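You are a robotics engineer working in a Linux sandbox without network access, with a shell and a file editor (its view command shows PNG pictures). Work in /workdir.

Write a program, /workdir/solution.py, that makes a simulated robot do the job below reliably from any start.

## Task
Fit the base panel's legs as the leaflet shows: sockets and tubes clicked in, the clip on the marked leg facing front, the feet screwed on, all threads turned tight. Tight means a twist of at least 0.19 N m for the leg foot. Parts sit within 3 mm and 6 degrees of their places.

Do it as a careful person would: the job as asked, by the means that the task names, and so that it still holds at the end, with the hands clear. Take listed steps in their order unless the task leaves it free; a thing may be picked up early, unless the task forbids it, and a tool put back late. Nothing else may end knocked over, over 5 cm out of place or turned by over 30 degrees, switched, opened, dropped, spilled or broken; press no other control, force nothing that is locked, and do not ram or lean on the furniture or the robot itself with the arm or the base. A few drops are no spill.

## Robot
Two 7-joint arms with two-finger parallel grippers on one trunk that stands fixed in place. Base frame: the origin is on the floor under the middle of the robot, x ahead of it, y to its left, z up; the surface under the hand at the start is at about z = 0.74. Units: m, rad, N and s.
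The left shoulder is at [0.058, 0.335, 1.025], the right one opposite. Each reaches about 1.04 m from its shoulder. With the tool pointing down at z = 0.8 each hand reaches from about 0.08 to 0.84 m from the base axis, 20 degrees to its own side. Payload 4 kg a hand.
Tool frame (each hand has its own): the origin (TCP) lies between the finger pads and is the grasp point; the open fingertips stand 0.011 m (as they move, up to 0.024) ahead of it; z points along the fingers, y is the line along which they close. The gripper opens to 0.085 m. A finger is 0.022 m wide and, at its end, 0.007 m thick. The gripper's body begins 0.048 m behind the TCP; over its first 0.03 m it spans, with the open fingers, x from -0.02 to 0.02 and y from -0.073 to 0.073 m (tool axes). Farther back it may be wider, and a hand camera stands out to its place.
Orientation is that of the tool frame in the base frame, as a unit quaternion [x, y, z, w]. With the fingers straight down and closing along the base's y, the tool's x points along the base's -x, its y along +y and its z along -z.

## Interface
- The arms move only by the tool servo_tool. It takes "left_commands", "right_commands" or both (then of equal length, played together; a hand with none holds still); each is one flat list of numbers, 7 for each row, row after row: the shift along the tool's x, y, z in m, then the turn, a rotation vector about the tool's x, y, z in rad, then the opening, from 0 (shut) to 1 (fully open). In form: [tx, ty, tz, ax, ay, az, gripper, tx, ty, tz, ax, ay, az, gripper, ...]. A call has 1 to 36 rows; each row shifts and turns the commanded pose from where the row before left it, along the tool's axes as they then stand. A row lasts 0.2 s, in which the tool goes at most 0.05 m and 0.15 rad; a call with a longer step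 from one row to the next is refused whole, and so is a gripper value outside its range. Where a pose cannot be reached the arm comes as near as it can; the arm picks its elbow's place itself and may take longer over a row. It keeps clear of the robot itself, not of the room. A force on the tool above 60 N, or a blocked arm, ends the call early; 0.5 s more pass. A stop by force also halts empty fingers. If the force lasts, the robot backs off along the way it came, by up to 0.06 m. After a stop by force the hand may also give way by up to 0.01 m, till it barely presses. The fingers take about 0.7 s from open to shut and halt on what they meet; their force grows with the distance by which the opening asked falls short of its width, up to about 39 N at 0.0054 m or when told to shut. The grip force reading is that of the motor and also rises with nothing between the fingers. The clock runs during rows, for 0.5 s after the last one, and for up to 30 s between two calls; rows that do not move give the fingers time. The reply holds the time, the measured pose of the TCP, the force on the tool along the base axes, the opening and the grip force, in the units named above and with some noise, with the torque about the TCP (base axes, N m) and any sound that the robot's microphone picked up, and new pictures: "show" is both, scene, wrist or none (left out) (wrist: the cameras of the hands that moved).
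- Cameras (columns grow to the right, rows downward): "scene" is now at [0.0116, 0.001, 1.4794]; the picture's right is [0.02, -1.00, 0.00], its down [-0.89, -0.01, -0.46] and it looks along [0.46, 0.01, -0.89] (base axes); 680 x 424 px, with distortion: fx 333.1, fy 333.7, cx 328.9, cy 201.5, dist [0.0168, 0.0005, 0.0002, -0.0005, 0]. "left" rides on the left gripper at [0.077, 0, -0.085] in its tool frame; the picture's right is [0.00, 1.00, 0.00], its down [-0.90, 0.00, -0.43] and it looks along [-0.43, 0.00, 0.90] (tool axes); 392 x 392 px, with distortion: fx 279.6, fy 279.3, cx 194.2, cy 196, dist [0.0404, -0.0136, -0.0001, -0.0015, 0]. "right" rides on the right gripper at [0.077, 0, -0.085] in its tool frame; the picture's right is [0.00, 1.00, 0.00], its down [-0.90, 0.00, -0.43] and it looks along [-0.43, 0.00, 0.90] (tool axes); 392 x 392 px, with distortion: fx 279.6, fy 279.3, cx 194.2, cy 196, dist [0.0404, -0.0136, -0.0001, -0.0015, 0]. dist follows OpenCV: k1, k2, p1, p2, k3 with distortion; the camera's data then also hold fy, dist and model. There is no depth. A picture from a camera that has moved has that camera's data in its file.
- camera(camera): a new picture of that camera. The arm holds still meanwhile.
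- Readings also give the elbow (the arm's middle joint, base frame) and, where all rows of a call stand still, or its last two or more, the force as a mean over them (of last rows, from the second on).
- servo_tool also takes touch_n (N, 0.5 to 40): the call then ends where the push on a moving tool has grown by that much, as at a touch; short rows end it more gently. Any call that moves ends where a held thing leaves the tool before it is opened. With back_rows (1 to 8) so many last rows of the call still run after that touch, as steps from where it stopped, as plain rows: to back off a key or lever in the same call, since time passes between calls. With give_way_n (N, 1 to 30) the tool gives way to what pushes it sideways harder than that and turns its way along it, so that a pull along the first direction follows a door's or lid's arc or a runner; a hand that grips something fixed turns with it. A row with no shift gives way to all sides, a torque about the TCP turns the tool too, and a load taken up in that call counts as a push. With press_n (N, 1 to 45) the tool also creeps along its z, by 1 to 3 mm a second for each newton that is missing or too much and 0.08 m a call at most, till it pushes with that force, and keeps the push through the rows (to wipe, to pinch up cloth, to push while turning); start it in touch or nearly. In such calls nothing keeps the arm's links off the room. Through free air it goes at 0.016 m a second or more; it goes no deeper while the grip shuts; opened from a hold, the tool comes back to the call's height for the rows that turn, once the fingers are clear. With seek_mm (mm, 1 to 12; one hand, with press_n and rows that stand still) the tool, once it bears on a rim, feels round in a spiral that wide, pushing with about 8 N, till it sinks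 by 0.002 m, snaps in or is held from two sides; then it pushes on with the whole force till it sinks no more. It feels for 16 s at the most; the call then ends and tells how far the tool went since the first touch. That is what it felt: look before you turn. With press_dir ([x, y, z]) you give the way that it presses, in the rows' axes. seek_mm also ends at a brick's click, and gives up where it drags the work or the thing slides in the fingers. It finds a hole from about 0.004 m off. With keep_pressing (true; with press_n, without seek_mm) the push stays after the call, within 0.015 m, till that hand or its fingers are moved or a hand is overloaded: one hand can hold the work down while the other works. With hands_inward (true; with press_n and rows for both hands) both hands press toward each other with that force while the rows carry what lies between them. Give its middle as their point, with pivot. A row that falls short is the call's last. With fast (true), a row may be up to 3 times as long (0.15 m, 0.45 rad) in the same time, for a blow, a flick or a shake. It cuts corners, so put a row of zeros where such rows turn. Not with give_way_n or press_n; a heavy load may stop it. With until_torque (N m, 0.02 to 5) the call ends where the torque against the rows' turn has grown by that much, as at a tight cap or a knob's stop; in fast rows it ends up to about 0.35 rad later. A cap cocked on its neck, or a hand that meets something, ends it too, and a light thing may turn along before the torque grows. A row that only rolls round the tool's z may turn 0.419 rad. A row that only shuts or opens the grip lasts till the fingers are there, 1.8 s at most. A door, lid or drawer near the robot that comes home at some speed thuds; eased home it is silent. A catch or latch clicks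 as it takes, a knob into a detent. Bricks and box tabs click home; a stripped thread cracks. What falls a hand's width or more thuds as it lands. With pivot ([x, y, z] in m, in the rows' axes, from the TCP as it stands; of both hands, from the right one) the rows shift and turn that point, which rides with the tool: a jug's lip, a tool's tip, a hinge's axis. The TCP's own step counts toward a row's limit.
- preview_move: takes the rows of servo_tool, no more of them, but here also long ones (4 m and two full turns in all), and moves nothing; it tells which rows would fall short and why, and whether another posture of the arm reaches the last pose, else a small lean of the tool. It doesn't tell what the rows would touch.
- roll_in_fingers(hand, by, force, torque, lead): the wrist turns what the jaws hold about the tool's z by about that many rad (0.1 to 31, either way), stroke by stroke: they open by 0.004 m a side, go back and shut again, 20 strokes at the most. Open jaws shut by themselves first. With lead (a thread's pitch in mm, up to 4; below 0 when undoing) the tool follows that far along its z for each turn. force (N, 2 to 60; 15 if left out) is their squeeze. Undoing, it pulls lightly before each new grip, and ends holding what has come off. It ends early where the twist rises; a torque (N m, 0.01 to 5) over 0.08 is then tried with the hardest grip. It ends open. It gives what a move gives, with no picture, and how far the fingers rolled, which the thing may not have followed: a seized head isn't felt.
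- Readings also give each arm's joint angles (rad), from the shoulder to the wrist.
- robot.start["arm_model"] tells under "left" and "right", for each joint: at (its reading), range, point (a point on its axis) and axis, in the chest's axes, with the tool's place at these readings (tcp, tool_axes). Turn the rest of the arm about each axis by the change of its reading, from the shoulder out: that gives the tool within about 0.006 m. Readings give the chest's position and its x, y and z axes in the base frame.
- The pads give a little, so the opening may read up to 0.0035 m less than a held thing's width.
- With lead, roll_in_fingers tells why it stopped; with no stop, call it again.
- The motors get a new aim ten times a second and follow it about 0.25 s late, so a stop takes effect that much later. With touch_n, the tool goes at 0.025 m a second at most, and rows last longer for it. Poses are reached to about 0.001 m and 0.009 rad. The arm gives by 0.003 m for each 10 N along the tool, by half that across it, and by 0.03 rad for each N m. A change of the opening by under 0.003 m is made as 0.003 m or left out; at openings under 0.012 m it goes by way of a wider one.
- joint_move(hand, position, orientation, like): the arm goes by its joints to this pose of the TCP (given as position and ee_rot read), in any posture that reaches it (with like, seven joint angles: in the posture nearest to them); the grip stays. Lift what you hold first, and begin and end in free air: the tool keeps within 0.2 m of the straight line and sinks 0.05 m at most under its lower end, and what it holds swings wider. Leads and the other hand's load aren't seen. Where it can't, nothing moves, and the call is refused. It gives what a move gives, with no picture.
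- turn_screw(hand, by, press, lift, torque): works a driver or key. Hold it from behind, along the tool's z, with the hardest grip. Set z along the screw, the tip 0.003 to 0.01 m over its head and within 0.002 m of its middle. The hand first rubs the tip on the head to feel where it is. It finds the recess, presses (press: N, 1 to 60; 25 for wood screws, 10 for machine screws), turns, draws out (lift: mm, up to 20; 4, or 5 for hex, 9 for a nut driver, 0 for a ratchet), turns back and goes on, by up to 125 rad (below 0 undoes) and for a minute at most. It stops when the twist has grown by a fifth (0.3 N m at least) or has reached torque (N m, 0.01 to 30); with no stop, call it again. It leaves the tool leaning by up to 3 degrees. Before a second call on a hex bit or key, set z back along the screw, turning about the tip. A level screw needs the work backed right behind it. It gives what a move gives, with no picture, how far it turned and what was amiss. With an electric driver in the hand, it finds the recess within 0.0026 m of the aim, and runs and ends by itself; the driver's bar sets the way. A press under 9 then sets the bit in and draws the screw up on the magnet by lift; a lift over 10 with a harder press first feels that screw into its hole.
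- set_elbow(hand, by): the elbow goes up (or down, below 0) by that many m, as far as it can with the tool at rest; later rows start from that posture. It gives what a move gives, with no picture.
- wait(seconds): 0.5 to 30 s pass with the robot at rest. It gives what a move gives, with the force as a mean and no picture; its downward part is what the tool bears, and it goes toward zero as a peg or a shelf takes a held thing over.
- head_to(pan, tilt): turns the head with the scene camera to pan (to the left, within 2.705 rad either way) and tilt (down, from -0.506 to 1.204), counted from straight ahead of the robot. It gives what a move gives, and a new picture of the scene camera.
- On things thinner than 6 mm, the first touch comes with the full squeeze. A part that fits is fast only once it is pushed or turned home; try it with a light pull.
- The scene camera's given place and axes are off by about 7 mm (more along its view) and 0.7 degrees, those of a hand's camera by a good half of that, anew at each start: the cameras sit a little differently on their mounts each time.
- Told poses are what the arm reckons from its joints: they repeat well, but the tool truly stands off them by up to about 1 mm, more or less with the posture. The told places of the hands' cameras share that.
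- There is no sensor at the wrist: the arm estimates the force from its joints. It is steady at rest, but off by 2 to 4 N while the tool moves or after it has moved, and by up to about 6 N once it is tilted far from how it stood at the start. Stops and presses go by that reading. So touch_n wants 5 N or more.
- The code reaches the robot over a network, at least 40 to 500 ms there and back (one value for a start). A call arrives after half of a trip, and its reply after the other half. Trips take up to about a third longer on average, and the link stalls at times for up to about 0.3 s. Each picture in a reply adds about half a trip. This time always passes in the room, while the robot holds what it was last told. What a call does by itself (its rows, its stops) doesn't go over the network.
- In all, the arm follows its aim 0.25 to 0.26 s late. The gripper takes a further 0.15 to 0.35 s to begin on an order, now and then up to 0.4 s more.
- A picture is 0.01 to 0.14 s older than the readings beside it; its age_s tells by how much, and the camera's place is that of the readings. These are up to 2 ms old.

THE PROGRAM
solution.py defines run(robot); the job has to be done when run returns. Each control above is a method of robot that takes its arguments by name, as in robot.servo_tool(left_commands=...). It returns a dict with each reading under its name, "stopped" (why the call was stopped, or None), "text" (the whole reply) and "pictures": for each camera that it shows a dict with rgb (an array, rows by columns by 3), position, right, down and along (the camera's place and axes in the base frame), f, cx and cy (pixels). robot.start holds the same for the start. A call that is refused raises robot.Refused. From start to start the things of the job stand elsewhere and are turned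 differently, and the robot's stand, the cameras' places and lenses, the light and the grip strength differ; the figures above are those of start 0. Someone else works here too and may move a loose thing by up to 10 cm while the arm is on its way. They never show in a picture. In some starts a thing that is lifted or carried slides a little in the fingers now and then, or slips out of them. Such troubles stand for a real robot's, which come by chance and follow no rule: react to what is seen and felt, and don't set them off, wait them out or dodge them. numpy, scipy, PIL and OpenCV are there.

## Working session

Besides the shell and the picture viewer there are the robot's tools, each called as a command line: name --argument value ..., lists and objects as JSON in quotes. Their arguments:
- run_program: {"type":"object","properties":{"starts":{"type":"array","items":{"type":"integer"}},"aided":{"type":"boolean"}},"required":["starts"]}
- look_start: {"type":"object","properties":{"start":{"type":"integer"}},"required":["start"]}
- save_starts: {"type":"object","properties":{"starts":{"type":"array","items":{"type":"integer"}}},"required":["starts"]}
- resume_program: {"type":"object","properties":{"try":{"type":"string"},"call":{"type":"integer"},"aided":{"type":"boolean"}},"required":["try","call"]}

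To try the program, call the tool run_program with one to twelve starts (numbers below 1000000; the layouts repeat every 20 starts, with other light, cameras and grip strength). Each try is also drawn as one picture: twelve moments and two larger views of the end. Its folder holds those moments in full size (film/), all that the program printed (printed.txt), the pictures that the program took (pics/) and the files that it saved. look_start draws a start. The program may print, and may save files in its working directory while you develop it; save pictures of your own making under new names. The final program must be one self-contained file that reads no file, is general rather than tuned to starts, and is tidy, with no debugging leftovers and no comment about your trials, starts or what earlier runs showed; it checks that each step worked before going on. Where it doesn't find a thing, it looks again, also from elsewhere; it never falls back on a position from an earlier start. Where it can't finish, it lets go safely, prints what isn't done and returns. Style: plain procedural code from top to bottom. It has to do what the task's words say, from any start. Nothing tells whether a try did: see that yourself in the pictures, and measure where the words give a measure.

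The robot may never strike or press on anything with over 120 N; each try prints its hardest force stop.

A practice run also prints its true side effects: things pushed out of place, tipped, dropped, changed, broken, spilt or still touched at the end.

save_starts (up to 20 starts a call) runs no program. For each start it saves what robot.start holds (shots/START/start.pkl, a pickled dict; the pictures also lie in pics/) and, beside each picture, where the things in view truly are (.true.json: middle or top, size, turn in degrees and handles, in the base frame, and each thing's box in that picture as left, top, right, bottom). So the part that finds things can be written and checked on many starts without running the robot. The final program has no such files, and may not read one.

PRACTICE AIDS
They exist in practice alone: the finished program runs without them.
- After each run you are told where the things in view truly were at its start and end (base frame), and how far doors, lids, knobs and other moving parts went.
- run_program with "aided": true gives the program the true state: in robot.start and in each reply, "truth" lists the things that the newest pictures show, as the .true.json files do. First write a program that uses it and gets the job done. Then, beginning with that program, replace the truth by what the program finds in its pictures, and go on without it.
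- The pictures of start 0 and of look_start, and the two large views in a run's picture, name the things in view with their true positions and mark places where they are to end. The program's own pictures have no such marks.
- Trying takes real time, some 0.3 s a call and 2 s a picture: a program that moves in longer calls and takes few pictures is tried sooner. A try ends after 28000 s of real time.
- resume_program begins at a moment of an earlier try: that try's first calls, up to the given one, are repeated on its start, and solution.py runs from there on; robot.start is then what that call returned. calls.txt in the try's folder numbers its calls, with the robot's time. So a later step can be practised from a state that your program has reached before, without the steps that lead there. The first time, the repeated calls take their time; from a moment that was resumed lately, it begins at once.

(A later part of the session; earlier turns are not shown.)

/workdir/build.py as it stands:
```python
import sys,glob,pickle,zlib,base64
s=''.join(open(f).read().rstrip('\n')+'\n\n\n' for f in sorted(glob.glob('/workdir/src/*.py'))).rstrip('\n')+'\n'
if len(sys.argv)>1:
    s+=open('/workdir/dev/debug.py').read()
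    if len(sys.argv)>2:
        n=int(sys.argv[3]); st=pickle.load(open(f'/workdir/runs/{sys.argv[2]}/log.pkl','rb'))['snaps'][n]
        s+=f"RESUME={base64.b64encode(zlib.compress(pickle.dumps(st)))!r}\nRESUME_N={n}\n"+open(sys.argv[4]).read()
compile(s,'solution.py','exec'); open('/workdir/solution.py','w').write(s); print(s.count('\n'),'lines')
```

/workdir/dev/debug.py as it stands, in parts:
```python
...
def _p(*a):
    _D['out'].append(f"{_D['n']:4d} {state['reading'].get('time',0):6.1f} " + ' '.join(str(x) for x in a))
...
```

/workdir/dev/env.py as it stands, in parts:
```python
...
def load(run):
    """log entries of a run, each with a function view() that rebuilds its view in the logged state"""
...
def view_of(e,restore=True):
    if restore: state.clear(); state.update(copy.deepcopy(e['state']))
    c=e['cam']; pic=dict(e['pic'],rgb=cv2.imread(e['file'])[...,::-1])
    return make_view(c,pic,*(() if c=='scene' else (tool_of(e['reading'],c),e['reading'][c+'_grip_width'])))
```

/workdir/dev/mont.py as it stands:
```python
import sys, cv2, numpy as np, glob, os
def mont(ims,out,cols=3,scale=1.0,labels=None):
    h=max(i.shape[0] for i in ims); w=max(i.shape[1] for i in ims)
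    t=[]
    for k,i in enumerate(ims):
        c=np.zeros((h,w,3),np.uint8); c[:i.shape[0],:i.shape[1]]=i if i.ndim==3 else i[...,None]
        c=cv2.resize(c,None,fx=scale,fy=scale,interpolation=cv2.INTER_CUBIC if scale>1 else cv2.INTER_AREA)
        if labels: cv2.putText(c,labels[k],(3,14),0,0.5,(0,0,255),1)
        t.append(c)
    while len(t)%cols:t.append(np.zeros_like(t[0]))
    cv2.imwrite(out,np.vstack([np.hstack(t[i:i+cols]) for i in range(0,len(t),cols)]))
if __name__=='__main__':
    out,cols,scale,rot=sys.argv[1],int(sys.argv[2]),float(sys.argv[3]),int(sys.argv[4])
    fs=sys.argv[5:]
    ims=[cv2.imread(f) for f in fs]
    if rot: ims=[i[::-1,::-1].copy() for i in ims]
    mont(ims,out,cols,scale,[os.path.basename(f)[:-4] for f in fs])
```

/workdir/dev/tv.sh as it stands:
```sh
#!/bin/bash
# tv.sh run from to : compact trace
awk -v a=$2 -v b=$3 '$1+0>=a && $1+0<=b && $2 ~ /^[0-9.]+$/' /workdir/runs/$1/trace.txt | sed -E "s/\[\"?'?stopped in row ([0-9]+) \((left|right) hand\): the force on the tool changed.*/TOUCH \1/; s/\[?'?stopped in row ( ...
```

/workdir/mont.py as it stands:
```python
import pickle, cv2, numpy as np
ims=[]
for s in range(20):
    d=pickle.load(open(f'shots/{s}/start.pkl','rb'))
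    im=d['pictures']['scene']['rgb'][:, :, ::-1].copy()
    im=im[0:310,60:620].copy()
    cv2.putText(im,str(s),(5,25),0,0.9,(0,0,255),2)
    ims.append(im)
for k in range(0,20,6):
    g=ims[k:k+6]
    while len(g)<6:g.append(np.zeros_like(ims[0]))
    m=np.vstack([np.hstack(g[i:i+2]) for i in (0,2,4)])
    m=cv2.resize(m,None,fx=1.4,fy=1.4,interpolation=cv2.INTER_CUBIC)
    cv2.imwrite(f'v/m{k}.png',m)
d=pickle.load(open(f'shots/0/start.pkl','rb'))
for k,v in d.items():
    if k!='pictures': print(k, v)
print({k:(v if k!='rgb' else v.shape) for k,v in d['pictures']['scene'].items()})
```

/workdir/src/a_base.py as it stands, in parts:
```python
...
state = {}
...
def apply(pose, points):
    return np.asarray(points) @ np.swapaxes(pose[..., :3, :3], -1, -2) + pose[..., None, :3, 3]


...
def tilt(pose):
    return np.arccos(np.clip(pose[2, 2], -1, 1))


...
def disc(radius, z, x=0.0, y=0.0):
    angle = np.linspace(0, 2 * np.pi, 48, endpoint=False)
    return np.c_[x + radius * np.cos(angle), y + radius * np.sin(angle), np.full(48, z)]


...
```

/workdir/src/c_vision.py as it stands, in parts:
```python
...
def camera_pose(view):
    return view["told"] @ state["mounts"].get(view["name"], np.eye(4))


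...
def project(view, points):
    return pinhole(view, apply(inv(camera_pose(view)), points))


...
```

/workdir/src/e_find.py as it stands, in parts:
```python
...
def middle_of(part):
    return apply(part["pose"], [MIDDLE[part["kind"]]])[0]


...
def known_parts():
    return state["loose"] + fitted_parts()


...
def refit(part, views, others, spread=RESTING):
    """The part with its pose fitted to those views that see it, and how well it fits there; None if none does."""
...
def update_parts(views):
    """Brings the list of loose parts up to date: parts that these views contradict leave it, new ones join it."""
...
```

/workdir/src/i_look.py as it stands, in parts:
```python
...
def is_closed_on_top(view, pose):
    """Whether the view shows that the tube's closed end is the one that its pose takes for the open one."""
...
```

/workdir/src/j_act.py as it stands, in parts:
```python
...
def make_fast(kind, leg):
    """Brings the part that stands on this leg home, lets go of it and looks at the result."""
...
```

```bash
cd /workdir; dev/tv.sh 016_start9 484 542 200 | tail -42; dev/tv.sh 016_start10 570 597 200
```

```text
 504 1153.9 shut_on/set_grip p [0.2871 0.169 0.9058] F [-0.1 -2.3 1.4] M [0.44 -0.04 0.12] w 0.0576 j7 2.211
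 505 1161.9 roll {ut: 0.9} p [0.2865 0.1687 0.9024] F [-0.1 -2.6 1.5] M [0.28 0.01 0.24] w 0.0576 j7 -2.222
 506 1163.3 let_go/set_grip p [0.2864 0.1691 0.9018] F [-0.8 -1.1 1.5] M [0.32 -0.16 0.24] w 0.0716 j7 -2.222
 507 1168.6 roll p [0.2864 0.1691 0.9025] F [0.8 0.4 0.5] M [-0.09 0.11 0.17] w 0.0716 j7 2.199
 508 1170.5 shut_on/set_grip p [0.2871 0.1687 0.9025] F [-0.3 0.1 1.5] M [-0.06 -0.05 0.16] w 0.0576 j7 2.197
 509 1178.2 roll {ut: 0.9} p [0.2863 0.1693 0.8997] F [-0.6 -0.4 2.1] M [0.18 -0.17 0.19] w 0.0576 j7 -2.253
 510 1179.6 let_go/set_grip p [0.2872 0.1692 0.8987] F [0.2 0.3 0.5] M [0.02 0.01 0.18] w 0.0728 j7 -2.251
 511 1185.0 roll p [0.2868 0.169 0.899] F [-1.3 0.2 0.7] M [0.02 -0.14 0.16] w 0.0728 j7 2.244
 512 1186.8 shut_on/set_grip p [0.287 0.1687 0.8992] F [-0.4 0.4 0.6] M [-0.02 -0.03 0.16] w 0.0576 j7 2.243
 513 1194.8 roll {ut: 0.9} p [0.2863 0.1691 0.8962] F [-0.5 -0.4 3.1] M [0.11 -0.05 0.31] w 0.0576 j7 -2.278
 514 1196.2 let_go/set_grip p [0.2861 0.1691 0.8947] F [-1.9 -0.9 1.] M [0.28 -0.2 0.36] w 0.072 j7 -2.279
 515 1201.6 roll p [0.2869 0.1692 0.8954] F [-0.6 1.3 1.2] M [-0.11 0.01 0.07] w 0.072 j7 2.236
 516 1203.7 shut_on/set_grip p [0.2871 0.1691 0.8955] F [-0.9 1.2 0.2] M [-0.1 -0.03 0.08] w 0.0568 j7 2.234
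 517 1211.4 roll {ut: 0.9} p [0.2863 0.1692 0.8928] F [-0.7 1.2 2.8] M [-0.05 -0.04 0.19] w 0.0568 j7 -2.26
 518 1212.8 let_go/set_grip p [0.2863 0.1694 0.8917] F [0.5 -0.2 1.2] M [0.11 0.11 0.18] w 0.0724 j7 -2.258
 519 1218.2 roll p [0.2871 0.1689 0.8912] F [-0.7 0.3 1.5] M [0. -0.02 0.15] w 0.0724 j7 2.278
 520 1220.2 shut_on/set_grip p [0.2872 0.169 0.8917] F [-0.8 0.1 1.8] M [0.02 -0.04 0.15] w 0.0576 j7 2.276
 521 1223.4 roll {ut: 0.9} p [0.2876 0.1681 0.8907] F [-0.5 -4.1 3.3] M [0.42 -0.39 0.21] w 0.0576 j7 0.695
 522 1225.8 roll {ut: 0.5} p [0.2876 0.168 0.8905] F [1.3 -3.2 1.8] M [0.5 -0.34 0.23] w 0.0576 j7 0.417
 523 1228.1 roll {ut: 0.5} p [0.2873 0.1678 0.8904] F [0.8 -2.3 0.7] M [0.12 -0.49 0.21] w 0.0576 j7 0.131
 524 1230.5 roll {ut: 0.5} p [0.2872 0.1677 0.8902] F [-0.6 -2.6 -0.1] M [0.09 -0.47 0.14] w 0.0576 j7 -0.145
 525 1232.8 roll {ut: 0.5} p [0.2868 0.1678 0.8901] F [-1.9 -3.2 1.8] M [0.22 -0.64 0.29] w 0.0576 j7 -0.429
 526 1235.2 roll {ut: 0.5} p [0.2864 0.1679 0.8899] F [-0.3 -2.9 1.9] M [0.24 -0.21 0.26] w 0.0576 j7 -0.703
 527 1237.6 roll {ut: 0.5} p [0.2862 0.168 0.8897] F [-0.2 -2.2 -0.9] M [0.04 -0.13 0.25] w 0.0576 j7 -0.97
 528 1239.9 roll {ut: 0.5} p [0.2861 0.1683 0.8896] F [-2.2 -2. 1.3] M [0.1 -0.37 0.26] w 0.0576 j7 -1.239
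 529 1242.3 roll {ut: 0.5} p [0.286 0.1685 0.8894] F [-2.2 -4.1 -1.2] M [0.3 -0.25 0.27] w 0.0576 j7 -1.511
 530 1243.7 let_go/set_grip p [0.2867 0.1692 0.8901] F [0.3 0.4 0.] M [0.02 0. 0.08] w 0.0716 j7 -1.51
 531 1247.8 roll p [0.2865 0.169 0.8904] F [-1.7 -1.2 0.9] M [0.37 -0.15 0.07] w 0.0716 j7 1.703
 532 1249.8 shut_on/set_grip p [0.2869 0.1684 0.8906] F [-1.4 -1. 0.8] M [0.3 -0.13 0.05] w 0.0576 j7 1.7
 533 1253.4 roll {ut: 0.5} p [0.2869 0.1683 0.8904] F [-1.1 -0.6 0.8] M [0.15 -0.16 0.48] w 0.0576 j7 1.421
 534 1254.7 roll {ut: 0.5} p [0.2869 0.1688 0.8904] F [-1.4 1.1 0.8] M [0.31 -0.24 0.09] w 0.0576 j7 1.384 TORQUE 3
 535 1255.7 feels_tight p [0.2869 0.1687 0.8904] F [-0.7 2.5 1.6] M [0.31 -0.26 0.3] w 0.0576 j7 1.379
 536 1256.6 feels_tight p [0.2869 0.1688 0.8904] F [-0.4 0.9 1.9] M [0.26 -0.19 0.5] w 0.0576 j7 1.374
 537 1257.5 feels_tight p [0.2869 0.1688 0.8904] F [0.1 2.5 1.9] M [0.3 -0.21 0.72] w 0.0576 j7 1.372
 537 1257.5 off feels_tight 1 [0. -0. 0.] [-0.001 -0. -0.023] q0 [0.576 1.206 -1.525 1.332 1.203 1.611 1.374] q [0.576 1.206 -1.524 1.332 1.203 1.611 1.372] model [0.58 -0.31 1.13 1.88] [0.287 0.169 0
 538 1258.5 feels_tight p [0.2869 0.1688 0.8904] F [0.7 2.8 1.8] M [0.3 -0.24 1.26] w 0.0576 j7 1.37
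 538 1258.5 feels_tight True idle 0.24 M 1.26 {}
 539 1259.9 off let_go/set_grip 1 [0.4 -1. -0.3] [-0. -0. 0.026] q0 [0.576 1.206 -1.524 1.332 1.201 1.611 1.37] q [0.574 1.203 -1.52 1.335 1.197 1.606 1.337] model [0.58 -0.31 1.13 1.9] [0.287 0.169 0
 541 1261.6 panel d [-18.9 -9.8] -7.4 err [0.6 0.4] -0.2
 541 1261.6 standing foot 2 right z 0.5 yaw 0.0 true z 0.865 yaw 127.0
 541 1261.6 ===== foot loose f cpu 57
 541 1261.6 take right [0.3753 -0.2254 0.7739] tilt 0 leg 3 cost 0.0
 570 1203.1 shut_on/set_grip p [0.3008 0.1561 0.8969] F [5. 0.7 0.3] M [-0.24 0.5 0.02] w 0.0572 j7 2.211
 571 1210.7 roll {ut: 0.9} p [0.3004 0.1557 0.8937] F [0.9 -1.5 3.2] M [-0.54 0.21 0.13] w 0.0572 j7 -2.218
 572 1211.9 let_go/set_grip p [0.3003 0.1568 0.8926] F [-0.7 1.5 1.] M [-0.37 0.04 0.03] w 0.0727 j7 -2.218
 573 1217.1 roll p [0.2999 0.1567 0.8931] F [0.2 2.8 0.2] M [-0.38 0.1 0.] w 0.0727 j7 2.206
 574 1219.0 shut_on/set_grip p [0.3007 0.156 0.8941] F [1.2 -1.9 1.6] M [-0.12 0.04 0.02] w 0.0576 j7 2.201
 575 1226.6 roll {ut: 0.9} p [0.3006 0.1556 0.8908] F [3.3 -1.9 2.7] M [-0.41 0.3 -0.02] w 0.0576 j7 -2.253
 576 1228.2 let_go/set_grip p [0.3006 0.1555 0.8908] F [1.7 0.6 0.7] M [-0.16 0.26 -0.03] w 0.072 j7 -2.253
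 577 1233.5 roll p [0.3003 0.157 0.8898] F [-0.3 0.1 1.6] M [0.03 0.06 0.06] w 0.072 j7 2.25
 578 1235.2 shut_on/set_grip p [0.3008 0.1563 0.8901] F [2.2 0.3 3.2] M [-0.05 -0.03 0.06] w 0.0572 j7 2.246
 579 1236.2 roll {ut: 0.9} p [0.3008 0.1562 0.89] F [2.7 0. 3.8] M [-0.08 0.2 0.1] w 0.0572 j7 2.068
 580 1238.4 roll {ut: 0.5} p [0.3009 0.1561 0.8898] F [4.2 1.9 1.9] M [-0.39 0.32 0.04] w 0.0572 j7 1.777
 581 1240.6 roll {ut: 0.5} p [0.301 0.1561 0.8896] F [4.9 -1.4 1.3] M [-0.02 0.43 0.02] w 0.0572 j7 1.487
 582 1243.2 roll {ut: 0.5} p [0.3011 0.156 0.8895] F [4.5 -2.1 0.4] M [0.02 0.26 0.22] w 0.0572 j7 1.203
 583 1245.3 roll {ut: 0.5} p [0.3011 0.1558 0.8893] F [2.9 -1.2 2.9] M [-0.21 0.09 0.18] w 0.0572 j7 0.915
 584 1247.5 roll {ut: 0.5} p [0.3011 0.1556 0.8891] F [2.7 -2.2 1.2] M [0. 0.1 0.28] w 0.0572 j7 0.632
 585 1249.7 roll {ut: 0.5} p [0.3009 0.1554 0.8887] F [3.3 -2.7 2.] M [0.28 0.04 0.01] w 0.0572 j7 0.354
 586 1252.3 roll {ut: 0.5} p [0.3007 0.1553 0.8885] F [3.7 0.2 2.] M [-0.43 -0.14 0.14] w 0.0572 j7 0.07
 587 1254.5 roll {ut: 0.5} p [0.3005 0.1553 0.8883] F [3.7 -1.8 2.7] M [-0.13 -0.16 0.23] w 0.0572 j7 -0.206
 588 1257.2 roll {ut: 0.5} p [0.3004 0.1552 0.8881] F [3.9 -2.4 1.] M [-0.14 -0.09 0.35] w 0.0572 j7 -0.482
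 589 1258.4 roll {ut: 0.5} p [0.3 0.1566 0.888] F [2.7 1.3 1.1] M [0.07 0.28 0.] w 0.0572 j7 -0.522 TORQUE 3
 590 1259.2 feels_tight p [0.2999 0.1566 0.888] F [3.2 0.7 1.2] M [0.11 0.28 0.22] w 0.0572 j7 -0.525
 591 1260.0 feels_tight p [0.2999 0.1567 0.888] F [3.5 0.9 1.8] M [0.16 0.27 0.41] w 0.0572 j7 -0.529
 592 1260.7 feels_tight p [0.2999 0.1567 0.888] F [4.1 0.9 1.6] M [0.18 0.27 0.79] w 0.0572 j7 -0.529
 592 1260.7 off feels_tight 1 [-0. 0. 0.] [0.001 -0.001 -0.022] q0 [0.583 0.991 -1.164 1.368 0.918 1.356 -0.529] q [0.583 0.991 -1.162 1.368 0.916 1.356 -0.529] model [0.57 -0.33 1.1 -0.16] [0.3 0.157
 593 1261.5 feels_tight p [0.2999 0.1567 0.888] F [4.5 0.8 1.7] M [0.17 0.3 1.08] w 0.0572 j7 -0.531
 593 1261.5 feels_tight True idle 0.10 M 1.08 {}
 594 1262.7 off let_go/set_grip 1 [-1.2 0.2 0.1] [0. -0. 0.024] q0 [0.583 0.991 -1.162 1.368 0.916 1.356 -0.531] q [0.583 0.986 -1.157 1.372 0.911 1.353 -0.562] model [0.57 -0.33 1.1 -0.15] [0.3 0.157
 596 1264.3 panel d [-17.3 -8.6] -7.0 err [-0.3 -0.2] -0.0
 596 1264.3 standing foot 2 right z -0.9 yaw 0.0 true z 0.865 yaw 19.0
 596 1264.3 ===== foot loose f cpu 71
 596 1264.3 take right [0.2452 -0.2998 0.7696] tilt 0 leg 3 cost 0.4
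 597 1269.7 go calls 1 q [-0.716 0.799 -1.766 2.424 0.873 1.197 -0.237] model [0.27 -0.43 0.75 0.45]
```

```bash
cd /workdir; grep -n "screw_home$\|make_fast$" runs/016_start9/trace.txt | tail -4; cat > dev/r_jolt.py <<'EOF'
def resumed():
    global play
    _play = play
    last = [None]
    def play(poses, **o):
        r = _play(poses, **o)
        T = {t['name']: t for t in state['robot'].camera(camera='scene')['truth']}
        k = (T['unit base panel']['yaw'], T['unit base panel']['centre'], T.get('leg clip', {}).get('yaw'))
        if k != last[0]: _p('TRUTH', k)
        last[0] = k
        return r
    make_fast(*state['pending'])
EOF
python -c "
import pickle; print(sorted(pickle.load(open('runs/016_start9/log.pkl','rb'))['snaps'])[-14:])"
```

```text
421: 500 1141.8 make_fast
422: 500 1141.8 screw_home
482: 557 1295.8 make_fast
483: 557 1295.8 screw_home
[371, 374, 386, 391, 429, 440, 445, 484, 495, 500, 541, 552, 557, 597]
```

```bash
cd /workdir; python build.py d 016_start9 500 dev/r_jolt.py
```

```text
1887 lines
```

resume_program --try "016_start9" --call 500 --aided true

```text
start 9: the program ran to its end; ended at 1277 s after 77 calls; force stops 0; side effects: none; picture: runs/017_start9/film.png
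truly, at the start (base frame, m): unit base panel middle [0.365, 0.027, 0.749], turned -95.0 degrees; leg clip middle [0.361, 0.462, 0.751], turned -117.0 degrees; leg socket middle [0.261, 0.374, 0.761], turned -97.0 degrees; leg tube middle [0.51, 0.282, 0.756], turned -161.0 degrees; leg foot middle [0.498, -0.399, 0.764], turned 116.0 degrees; leg socket middle [0.25, 0.29, 0.761], turned -97.0 degrees; leg tube middle [0.485, -0.224, 0.79], turned -124.0 degrees; leg foot middle [0.377, -0.426, 0.764], turned 110.0 degrees; leg socket middle [0.345, 0.364, 0.761], turned -97.0 degrees; leg tube middle [0.467, 0.359, 0.756], turned -10.0 degrees; leg foot middle [0.374, -0.226, 0.767], turned -90.0 degrees; leg socket middle [0.334, 0.279, 0.761], turned -97.0 degrees; leg tube middle [0.52, -0.285, 0.79], turned -105.0 degrees; leg foot middle [0.656, -0.255, 0.764], turned -29.0 degrees; leaflet middle [0.734, 0.074, 0.873], turned -87.0 degrees; foot board middle [0.332, -0.268, 0.752], turned -90.0 degrees
truly, at the end (base frame, m): unit base panel middle [0.365, 0.027, 0.749], turned -95.0 degrees; leg clip middle [0.277, 0.17, 0.797], turned -96.0 degrees; leg socket middle [0.466, 0.154, 0.767], turned -95.0 degrees; leg tube middle [0.466, 0.154, 0.813], turned 40.0 degrees; leg foot middle [0.286, 0.169, 0.865], turned 32.0 degrees; leg socket middle [0.286, 0.169, 0.767], turned -94.0 degrees; leg tube middle [0.444, -0.115, 0.813], turned 168.0 degrees; leg foot middle [0.444, -0.115, 0.865], turned 12.0 degrees; leg socket middle [0.444, -0.115, 0.767], turned -95.0 degrees; leg tube middle [0.286, 0.169, 0.813], turned 111.0 degrees; leg foot middle [0.374, -0.226, 0.767], turned -90.0 degrees; leg socket middle [0.264, -0.1, 0.767], turned -95.0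 degrees; leg tube middle [0.264, -0.1, 0.813], turned 2.0 degrees; leg foot middle [0.466, 0.154, 0.865], turned 85.0 degrees; socket board middle [0.298, 0.327, 0.746], turned -97.0 degrees
fitted 12 t 1276.3 calls 539
```

```bash
cd /workdir; dev/tv.sh 017_start9 520 542 200; grep -n "^ *53[2-5]" runs/016_start9/calls.txt | cut -c1-400
```

```text
 520 1227.5 set_grip/play p [0.2866 0.1688 0.8917] F [0.5 0.7 0.9] M [0.09 0.05 0.22] w 0.0576 j7 2.276
 521 1231.1 roll/play {ut: 0.9} p [0.2865 0.1693 0.891] F [0.6 2.9 0.8] M [0.24 -0.02 0.19] w 0.0576 j7 0.698
 522 1233.8 roll/play {ut: 0.5} p [0.2869 0.1693 0.8908] F [-0.2 2. 0.4] M [0.33 -0.26 0.26] w 0.0576 j7 0.412
 523 1236.6 roll/play {ut: 0.5} p [0.287 0.1695 0.8906] F [-3.4 -0.4 -1.3] M [0.27 -0.71 0.32] w 0.0576 j7 0.134
 524 1239.3 roll/play {ut: 0.5} p [0.2869 0.1693 0.8905] F [0. 0.6 0.8] M [0.01 -0.74 0.22] w 0.0576 j7 -0.148
 525 1242.1 roll/play {ut: 0.5} p [0.287 0.1694 0.8902] F [0. 0.7 0.6] M [-0.09 -0.68 0.13] w 0.0576 j7 -0.422
 526 1244.9 roll/play {ut: 0.5} p [0.2867 0.1694 0.89] F [0.8 0.2 1.5] M [0. -0.37 0.11] w 0.0576 j7 -0.7
 527 1248.4 roll/play {ut: 0.5} p [0.2869 0.1693 0.8898] F [-2. -1.3 0.6] M [0.45 -0.34 0.14] w 0.0576 j7 -0.972
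 528 1251.9 roll/play {ut: 0.5} p [0.2869 0.1691 0.8897] F [-1.9 0.9 -0.2] M [0.16 -0.27 0.21] w 0.0576 j7 -1.246
 529 1255.4 roll/play {ut: 0.5} p [0.2871 0.1691 0.8898] F [-0.2 1.1 -2.8] M [-0.07 -0.17 0.45] w 0.0576 j7 -1.497
 530 1258.0 set_grip/play p [0.2867 0.1693 0.8903] F [-0.6 1.2 0.4] M [-0.11 -0.19 0.26] w 0.0728 j7 -1.506
 531 1262.5 roll/play p [0.2863 0.1694 0.8897] F [-0.7 0.1 1.2] M [0.09 -0.21 0.24] w 0.0728 j7 1.7
 532 1264.9 set_grip/play p [0.2867 0.169 0.8904] F [-0.8 -0.1 1.2] M [0.07 -0.21 0.22] w 0.0576 j7 1.695
 533 1268.3 roll/play {ut: 0.5} p [0.2867 0.1688 0.8903] F [-2.2 0.5 0.8] M [0.04 -0.3 0.28] w 0.0576 j7 1.496 TORQUE 8
 534 1269.7 feels_tight/play p [0.2867 0.1688 0.8903] F [-2. 0.5 0.7] M [0.05 -0.3 0.42] w 0.0576 j7 1.496
 535 1271.1 feels_tight/play p [0.2866 0.1688 0.8903] F [-1.7 0.6 0.7] M [0.03 -0.29 0.74] w 0.0576 j7 1.494
 535 1271.1 off feels_tight/play 1 [0.1 0. 0.] [-0. 0. -0.021] q0 [0.578 1.223 -1.55 1.33 1.222 1.632 1.496] q [0.578 1.222 -1.548 1.33 1.222 1.632 1.494] model [0.58 -0.31 1.13 2.02] [0.287 0.169 0.8
 536 1272.4 feels_tight/play p [0.2866 0.1688 0.8903] F [-1. 0.9 0.8] M [0.04 -0.32 1.33] w 0.0576 j7 1.492
 536 1272.4 feels_tight True idle 0.21 M 1.33 {(foot, 2): np.float64(0.0)}
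 537 1274.2 off set_grip/play 1 [-0.1 -0. -0.] [0. -0.002 0.026] q0 [0.578 1.222 -1.548 1.33 1.22 1.63 1.492] q [0.578 1.22 -1.543 1.33 1.216 1.627 1.459] model [0.58 -0.31 1.13 2.03] [0.287 0.169 0.8
 539 1276.3 panel d [-0. -1.] 0.0 err [0.5 0.2] 0.3
 539 1276.3 standing foot 2 right z 0.6 yaw 0.0 true z 0.865 yaw 127.0
 539 1276.3 end [(clip, 2), (foot, 0), (foot, 1), (foot, 2), (socket, 0), (socket, 1), (socket, 2), (socket, 3), (tube, 0), (tube, 1), (tube, 2), (tube, 3)] cpu 2
532:532 1249.8 s servo_tool
533:533 1253.4 s servo_tool
534:534 1254.7 s servo_tool
535:535 1255.7 s servo_tool
```

```bash
cd /workdir; dev/tv.sh 016_start6 105 175 170; cat dev/t_see.py
```

```text
 108 219.6 close_on/slide {touch_n: 8} p [0.2974 0.2946 0.782] F [0.4 -0.4 -0.2] M [-0.21 0.12 -0.05] w 0.0564 j7 1.929
 109 221.3 grip slant 6 lean 6 w 0.042 f 39.5 [-0.002 0.4625 0.3763]
 111 223.7 see_grip d [-0.4 0.1 0.6] [0. 0.3 0.] err [-1.1 0.3 -0.9] tilt 0.3/0 yaw 0.1
 111 223.7 set_in 2 180
 112 226.8 hover slant 6 [0.05 0.003 0.039]
 113 226.8 see_grip d [0.1 -0. -0.3] [0.1 0.2 -0.1] err [-0.6 -0.6 -0.6] tilt 0.3/0 yaw 0.2
 113 226.8 panel d [0.4 0.3] 0.0 err [0.8 -0.7] -0.5
 113 226.8 seat 2 [-0.2 0.] [0.3725 0.1737 0.7585]
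 116 232.5 lower/slide {touch_n: 7} p [0.3734 0.1745 0.7894] F [-1.5 -0.7 0.3] M [0.04 -0.15 -0.19] w 0.042 j7 1.834 TOUCH 6
 116 232.5 set_in -> True h 1.8
 116 232.5 make_fast
 116 232.5 click_home
 117 235.1 click_home/press {press_n: 30} p [0.3737 0.1739 0.7877] F [-4.4 2.7 29.9] M [-0.01 0.11 -0.15] w 0.042 j7 1.827 [heard: snap]
 118 237.7 click_home/press {press_n: 3} p [0.3737 0.174 0.7877] F [1.6 -0.5 2.3] M [0. -0.12 -0.18] w 0.042 j7 1.826
 121 240.5 panel d [-0.1 -0.2] -0.0 err [0.7 -0.9] -0.6
 121 240.5 standing socket 2 left z 0.4 yaw 0.0 true z 0.767 yaw 0.0
 121 240.5 ===== tube loose ttttcffff cpu 14
 121 240.5 take left [0.5338 -0.307 0.7561] tilt 90 leg 2 cost 3.7
 123 249.1 locate 1 merit 0.87 err [1.3 -1.1 0.5] tilt 89.6/90 n 9
 125 251.9 locate 2 merit 0.83 err [1.9 -1. -0.8] tilt 87.9/90 n 9
 129 258.3 close_on/slide {touch_n: 8} p [0.5411 -0.3085 0.7692] F [-1.2 0.6 -0.6] M [-0.01 -0.35 -0.26] w 0.0472 j7 1.728
 130 260.2 grip slant 32 lean 120 w 0.0332 f 39.3 [-0.2154 -0.9367 -0.2955]
 132 262.0 see_grip d [-0.7 -0.1 -5.6] [0.1 2.3 0.7] err [-0.4 -0.3 -2.1] tilt 90.3/90
 132 262.0 put_down
 135 270.5 put_down/slide {touch_n: 6} p [0.468 0.0938 0.7865] F [1.9 1.4 -1.1] M [-0.24 0.15 -0.1] w 0.0332 j7 0.611 TOUCH 7
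 137 273.1 ===== tube loose tttcfffft cpu 19
 137 273.1 take left [0.46 0.09 0.7746] tilt 90 leg 0 cost 3.0
 139 279.1 locate 1 merit 0.73 err [-3.6 -3. 0.2] tilt 90.1/90 n 9
 141 282.2 locate 2 merit 0.67 err [-4.7 -3.8 1.] tilt 91.3/90 n 8
 145 290.9 close_on/slide {touch_n: 8} p [0.4332 0.076 0.7858] F [1.1 1.4 0.4] M [-0.28 0.15 -0.26] w 0.0468 j7 0.267
 146 292.8 grip slant 49 lean 42 w 0.0324 f 39.9 [0.5655 -0.2122 -0.1478]
 148 294.6 see_grip d [-3.4 0.9 3.] [-0. -0.1 -1.3] err [-0.9 0.2 -2.5] tilt 91.5/90
 148 294.6 set_in 0 180
 149 300.7 hover slant 42 [0.048 0.051 0.053]
 150 300.7 see_grip d [0.6 -0.5 -0.1] [0. -0. 0.6] err [-0.3 0.4 -3.] tilt 0.6/178
 150 300.7 panel d [-0.6 0.6] 0.1 err [0. -0.3] -0.5
 150 300.7 seat 0 [-0.1 -0.1] [0.5516 0.1849 0.7635]
 151 303.5 go calls 1 q [-0.709 0.969 -0.984 1.679 0.03 0.744 1.52] model [0.49 -0.61 0.85 2.04]
 153 306.0 lower/slide {touch_n: 7} p [0.5515 0.1971 0.8655] F [-2.6 1.2 3.3] M [0.33 0.1 0.1] w 0.0324 j7 1.531 TOUCH 5
 154 307.8 lower/press {press_n: 12} p [0.5516 0.1975 0.8648] F [-4.5 4.1 12.7] M [0.35 0.25 0.04] w 0.0324 j7 1.532
 155 307.8 see_grip d [-0.1 -0.1 0.] [0. 0. 0.1] err [-0.2 0. -3.] tilt 0.2/179
 156 309.6 off rise/slide 4 [-1.7 0.3 4.9] [0. 0.005 -0.] q0 [-0.705 0.997 -0.969 1.688 0.044 0.717 1.532] q [-0.716 0.963 -0.993 1.677 0.026 0.75 1.518] model [0.49 -0.5
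 156 309.6 set_in -> False h 43.3
 156 309.6 set_in 0 165
 157 312.5 hover slant 42 [0.059 0.038 0.053]
 158 312.5 see_grip d [-0. 0.6 0.] [-0. 0.1 -0.7] err [-0. 0.8 -3.2] tilt 0.6/178
 158 312.5 panel d [0.2 0.3] -0.0 err [0.3 0.] -0.5
 158 312.5 seat 0 [-0.1 -0.1] [0.5518 0.1851 0.7635]
 161 318.0 lower/slide {touch_n: 7} p [0.5547 0.196 0.8666] F [-1.7 0.3 2.7] M [0.19 -0.1 -0.28] w 0.0324 j7 1.676 TOUCH 4
 162 319.8 lower/press {press_n: 12} p [0.5546 0.1967 0.8657] F [-4.4 3.6 11.4] M [0.16 0.08 -0.29] w 0.0324 j7 1.676
 163 319.8 see_grip d [0. -0.5 0.2] [0. -0.1 0.6] err [0.1 0. -2.4] tilt 0.5/179
 164 321.4 off rise/slide 4 [-2.1 0.1 5.2] [0.001 -0.002 -0.] q0 [-0.621 1.077 -0.981 1.471 0.115 1.007 1.676] q [-0.627 1.045 -0.998 1.463 0.098 1.037 1.662] model [0.55
 164 321.4 set_in -> False h 42.8
 164 321.4 set_in 0 165
 165 324.1 hover slant 42 [0.06 0.038 0.052]
 166 324.1 see_grip d [-0. 0.3 0.] [-0. 0.1 -0.4] err [-0.5 0.7 -2.7] tilt 0.3/179
 166 324.1 panel d [0.3 0.1] -0.0 err [0.5 0.1] 0.5
 166 324.1 seat 0 [-0.1 -0.1] [0.5521 0.1852 0.7635]
 169 329.4 lower/slide {touch_n: 7} p [0.5551 0.1955 0.8673] F [-2.9 -0.6 1.6] M [0.09 -0.07 0.07] w 0.0324 j7 1.688 TOUCH 4
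 170 331.2 lower/press {press_n: 12} p [0.5548 0.197 0.8653] F [-4.4 2.2 11.2] M [0.29 0.12 -0.13] w 0.0324 j7 1.691
 171 331.2 see_grip d [-0. -0.7 -0.] [0. 0. 0.9] err [0.4 -0.2 -3.] tilt 0.7/178
 172 334.4 set_in/press {press_n: 12, seek_mm: 3} p [0.5531 0.198 0.8457] F [-2.8 -0.2 3.4] M [0.28 -0.14 0.04] w 0.0324 j7 1.703 [the left tool went since the first touc
 172 334.4 set_in -> True h 2.4
 172 334.4 make_fast
 174 337.0 grip_standing
from env import *
# t_see.py RUN n1 n2 ...: pictures with the believed outlines
L={e['n']:e for e in load(sys.argv[1])}; ims=[]
for n in sys.argv[2:]:
    e=L[min(L,key=lambda k:abs(k-int(n)))]; v=view_of(e)
    items=[(faces_of(p['kind'],p['pose']),p['pose']) for p in known_parts()+held_parts(v)]
    im=show(v,items,scale=1.5 if e['cam']!='scene' else 1.4,hidden=False); cv2.putText(im,str(e['n']),(5,20),0,.7,(0,255,255),2); ims.append(im)
h=max(i.shape[0] for i in ims); cv2.imwrite('/workdir/v/see.png',np.hstack([np.pad(i,((0,h-i.shape[0]),(0,4),(0,0))) for i in ims]))
```

```bash
cd /workdir/dev; export OPENBLAS_NUM_THREADS=1; python t_see.py 016_start6 123 139 141
```

```text
(no output)
```

View /workdir/v/see.png

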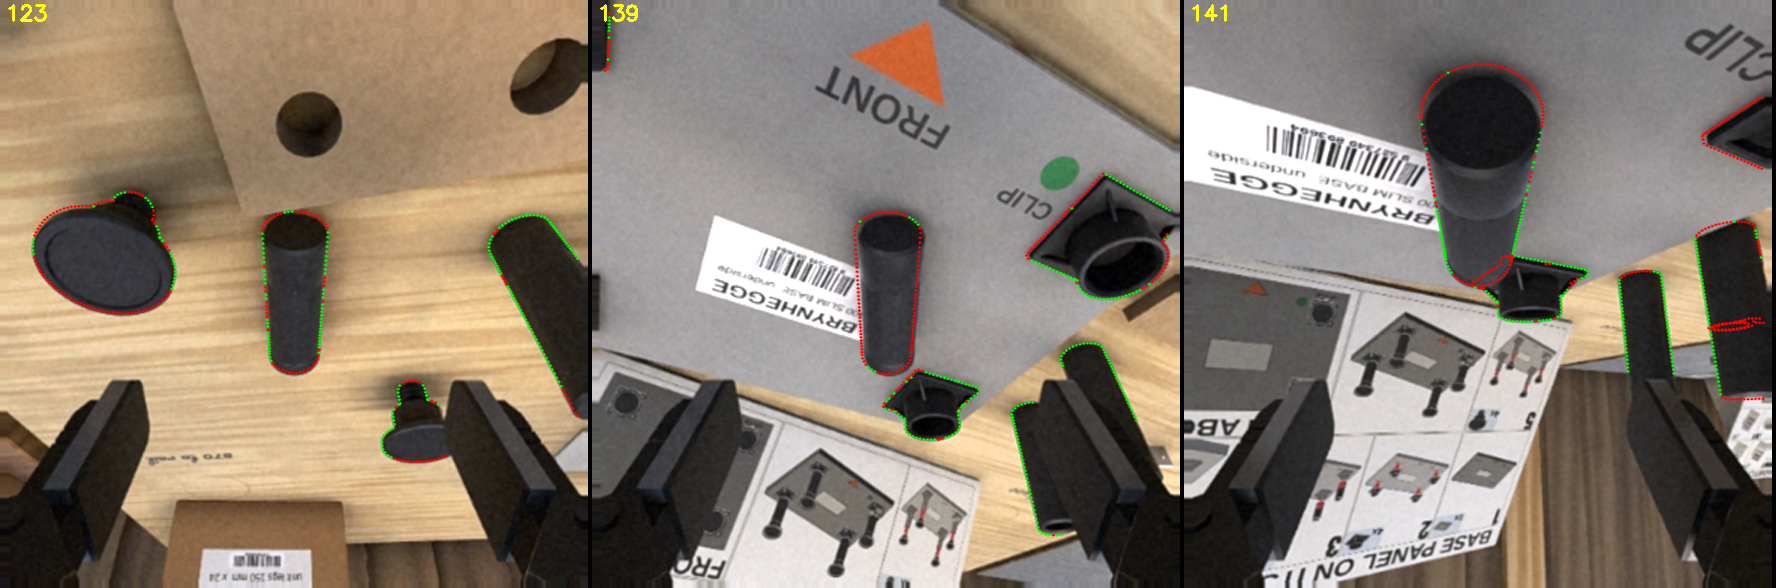

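```bash
cd /workdir/dev; export OPENBLAS_NUM_THREADS=1; ls ../runs | tr '\n' ' '; cat > t_ends.py <<'EOF'
from env import *
import pickle
out=[]
for run in sorted(os.path.basename(d) for d in glob.glob('/workdir/runs/01[1-9]_*')):
    try: L=load(run)
    except Exception as ex: print(run,'skip'); continue
    for i,e in enumerate(L):
        if e['stack'][-3:]==['take','look_at','look'] and not e['state']['held']:
            st=e['state']
            if sum(k[0]=='socket' for k in st['fitted'])==4 and sum(k[0]=='tube' for k in st['fitted'])<4:
                v=view_of(e)
                tubes=[p for p in state['loose'] if p['kind']=='tube']
                p=min(tubes,key=lambda p:norm(project(v,middle_of(p)[None])[0]-196))
                out.append((run,e['n'],i))
                print(run,e['n'],f"{np.degrees(tilt(p['pose'])):.0f}",end=' | ')
pickle.dump(out,open('ends.pkl','wb'))
EOF
python t_ends.py
```

```text
002_start0 003_start0 004_start0 005_start0 006_start0 007_start0 008_start0 009_start1 009_start3 009_start7 009_start8 010_start0 010_start1 010_start2 010_start3 010_start4 010_start5 010_start6 010_start7 010_start8 010_start9 011_start0 011_start3 012_start3 013_start0 013_start3 014_start3 015_start0 015_start1 015_start2 015_start3 016_start10 016_start11 016_start4 016_start5 016_start6 016_start7 016_start8 016_start9 017_start9 011_start3 157 90 | 011_start3 164 90 | 013_start0 126 90 | 013_start0 142 90 | 013_start0 173 90 | 013_start0 181 90 | 013_start0 213 0 | 013_start0 234 90 | 013_start3 120 0 | 013_start3 141 0 | 013_start3 164 0 | 013_start3 185 90 | 013_start3 208 0 | 015_start0 156 90 | 015_start0 172 90 | 015_start0 202 90 | 015_start0 218 90 | 015_start0 249 0 | 015_start0 270 90 | 015_start0 286 0 | 015_start1 124 90 | 015_start1 156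 0 | 015_start1 181 0 | 015_start1 202 90 | 015_start1 219 90 | 015_start2 143 90 | 015_start2 173 90 | 015_start2 189 0 | 015_start2 210 0 | 015_start2 232 0 | 015_start2 239 90 | 015_start2 255 0 | 015_start3 128 90 | 015_start3 158 0 | 015_start3 180 0 | 015_start3 202 0 | 016_start10 133 90 | 016_start10 149 90 | 016_start10 182 90 | 016_start10 198 90 | 016_start10 215 0 | 016_start10 240 90 | 016_start10 270 90 | 016_start11 125 90 | 016_start11 158 89 | 016_start11 173 90 | 016_start11 207 0 | 016_start11 231 0 | 016_start4 128 90 | 016_start4 162 90 | 016_start4 192 0 | 016_start4 218 90 | 016_start5 121 90 | 016_start5 151 90 | 016_start5 160 90 | 016_start5 194 0 | 016_start5 216 0 | 016_start6 123 90 | 016_start6 139 90 | 016_start7 124 90 | 016_start7 140 0 | 016_start7 161 90 | 016_start7 177 0 | 016_start7 201 0 | 016_start7 223 90 | 016_start7 230 0 | 016_start8 199 90 | 016_start8 230 0 | 016_start8 255 0 | 016_start8 277 90 | 016_start8 293 90 | 016_start8 309 90 | 016_start8 328 90 | 016_start9 171 90 | 016_start9 201 0 | 016_start9 223 0 | 016_start9 254 90 | 016_start9 273 90 | 016_start9 289 0 | 
```

```bash
cd /workdir/dev; export OPENBLAS_NUM_THREADS=1; cat > t_ends2.py <<'EOF'
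from env import *
import pickle
ims=[];cache={};data=[]
for run,n,i in pickle.load(open('ends.pkl','rb')):
    L=cache.setdefault(run,None) or load(run); cache[run]=L
    e=L[i]; v=view_of(e); state.setdefault('failed',[])
    tubes=[p for p in state['loose'] if p['kind']=='tube']
    p=min(tubes,key=lambda p:norm(project(v,middle_of(p)[None])[0]-196))
    lying=np.sin(tilt(p['pose']))>0.7
    update_parts([v])
    c=[q for q in state['loose'] if q['kind']=='tube' and norm(middle_of(q)-middle_of(p))<0.04]
    if not c: continue
    f=c[0]; others=[o for o in known_parts() if o is not f]; f.update(refit(f,[v],others) or {})
    eye=apply(inv(f['pose']),[camera_pose(v)[:3,3]])[0]; end=0.1*(eye[2]>0.05)
    r=is_closed_on_top(v,f['pose']); says=None if r is None else (r!=(end>0))
    data.append(dict(run=run,n=n,i=i,pose=f['pose'],lying=lying))
    if not lying: continue
    uv=project(v,apply(f['pose'],[[0,0,end]]))[0]
    im=np.clip(np.dstack([v['blue'],v['green'],v['red']]),0,1)**0.7*330
    im=cv2.resize(cv2.getRectSubPix(np.clip(im,0,255).astype(np.uint8),(64,64),tuple(map(float,uv))),None,fx=2.5,fy=2.5,interpolation=cv2.INTER_CUBIC)
    for q in project(v,apply(f['pose'],disc(0.0137,end)))[::3]: cv2.circle(im,tuple(int(k) for k in (q-uv+32)*2.5),1,(0,0,255),-1)
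    cv2.putText(im,f"{run[1:3]}s{run[9:]}/{n} {'?' if says is None else 'open' if says else 'shut'}",(2,12),0,.45,(0,255,255),1); ims.append(im)
pickle.dump(data,open('ends2.pkl','wb'))
while len(ims)%10: ims.append(ims[0]*0)
cv2.imwrite('/workdir/v/see.png',np.vstack([np.hstack(ims[k:k+10]) for k in range(0,len(ims),10)]))
EOF
python t_ends2.py
```

```text
(no output)
```

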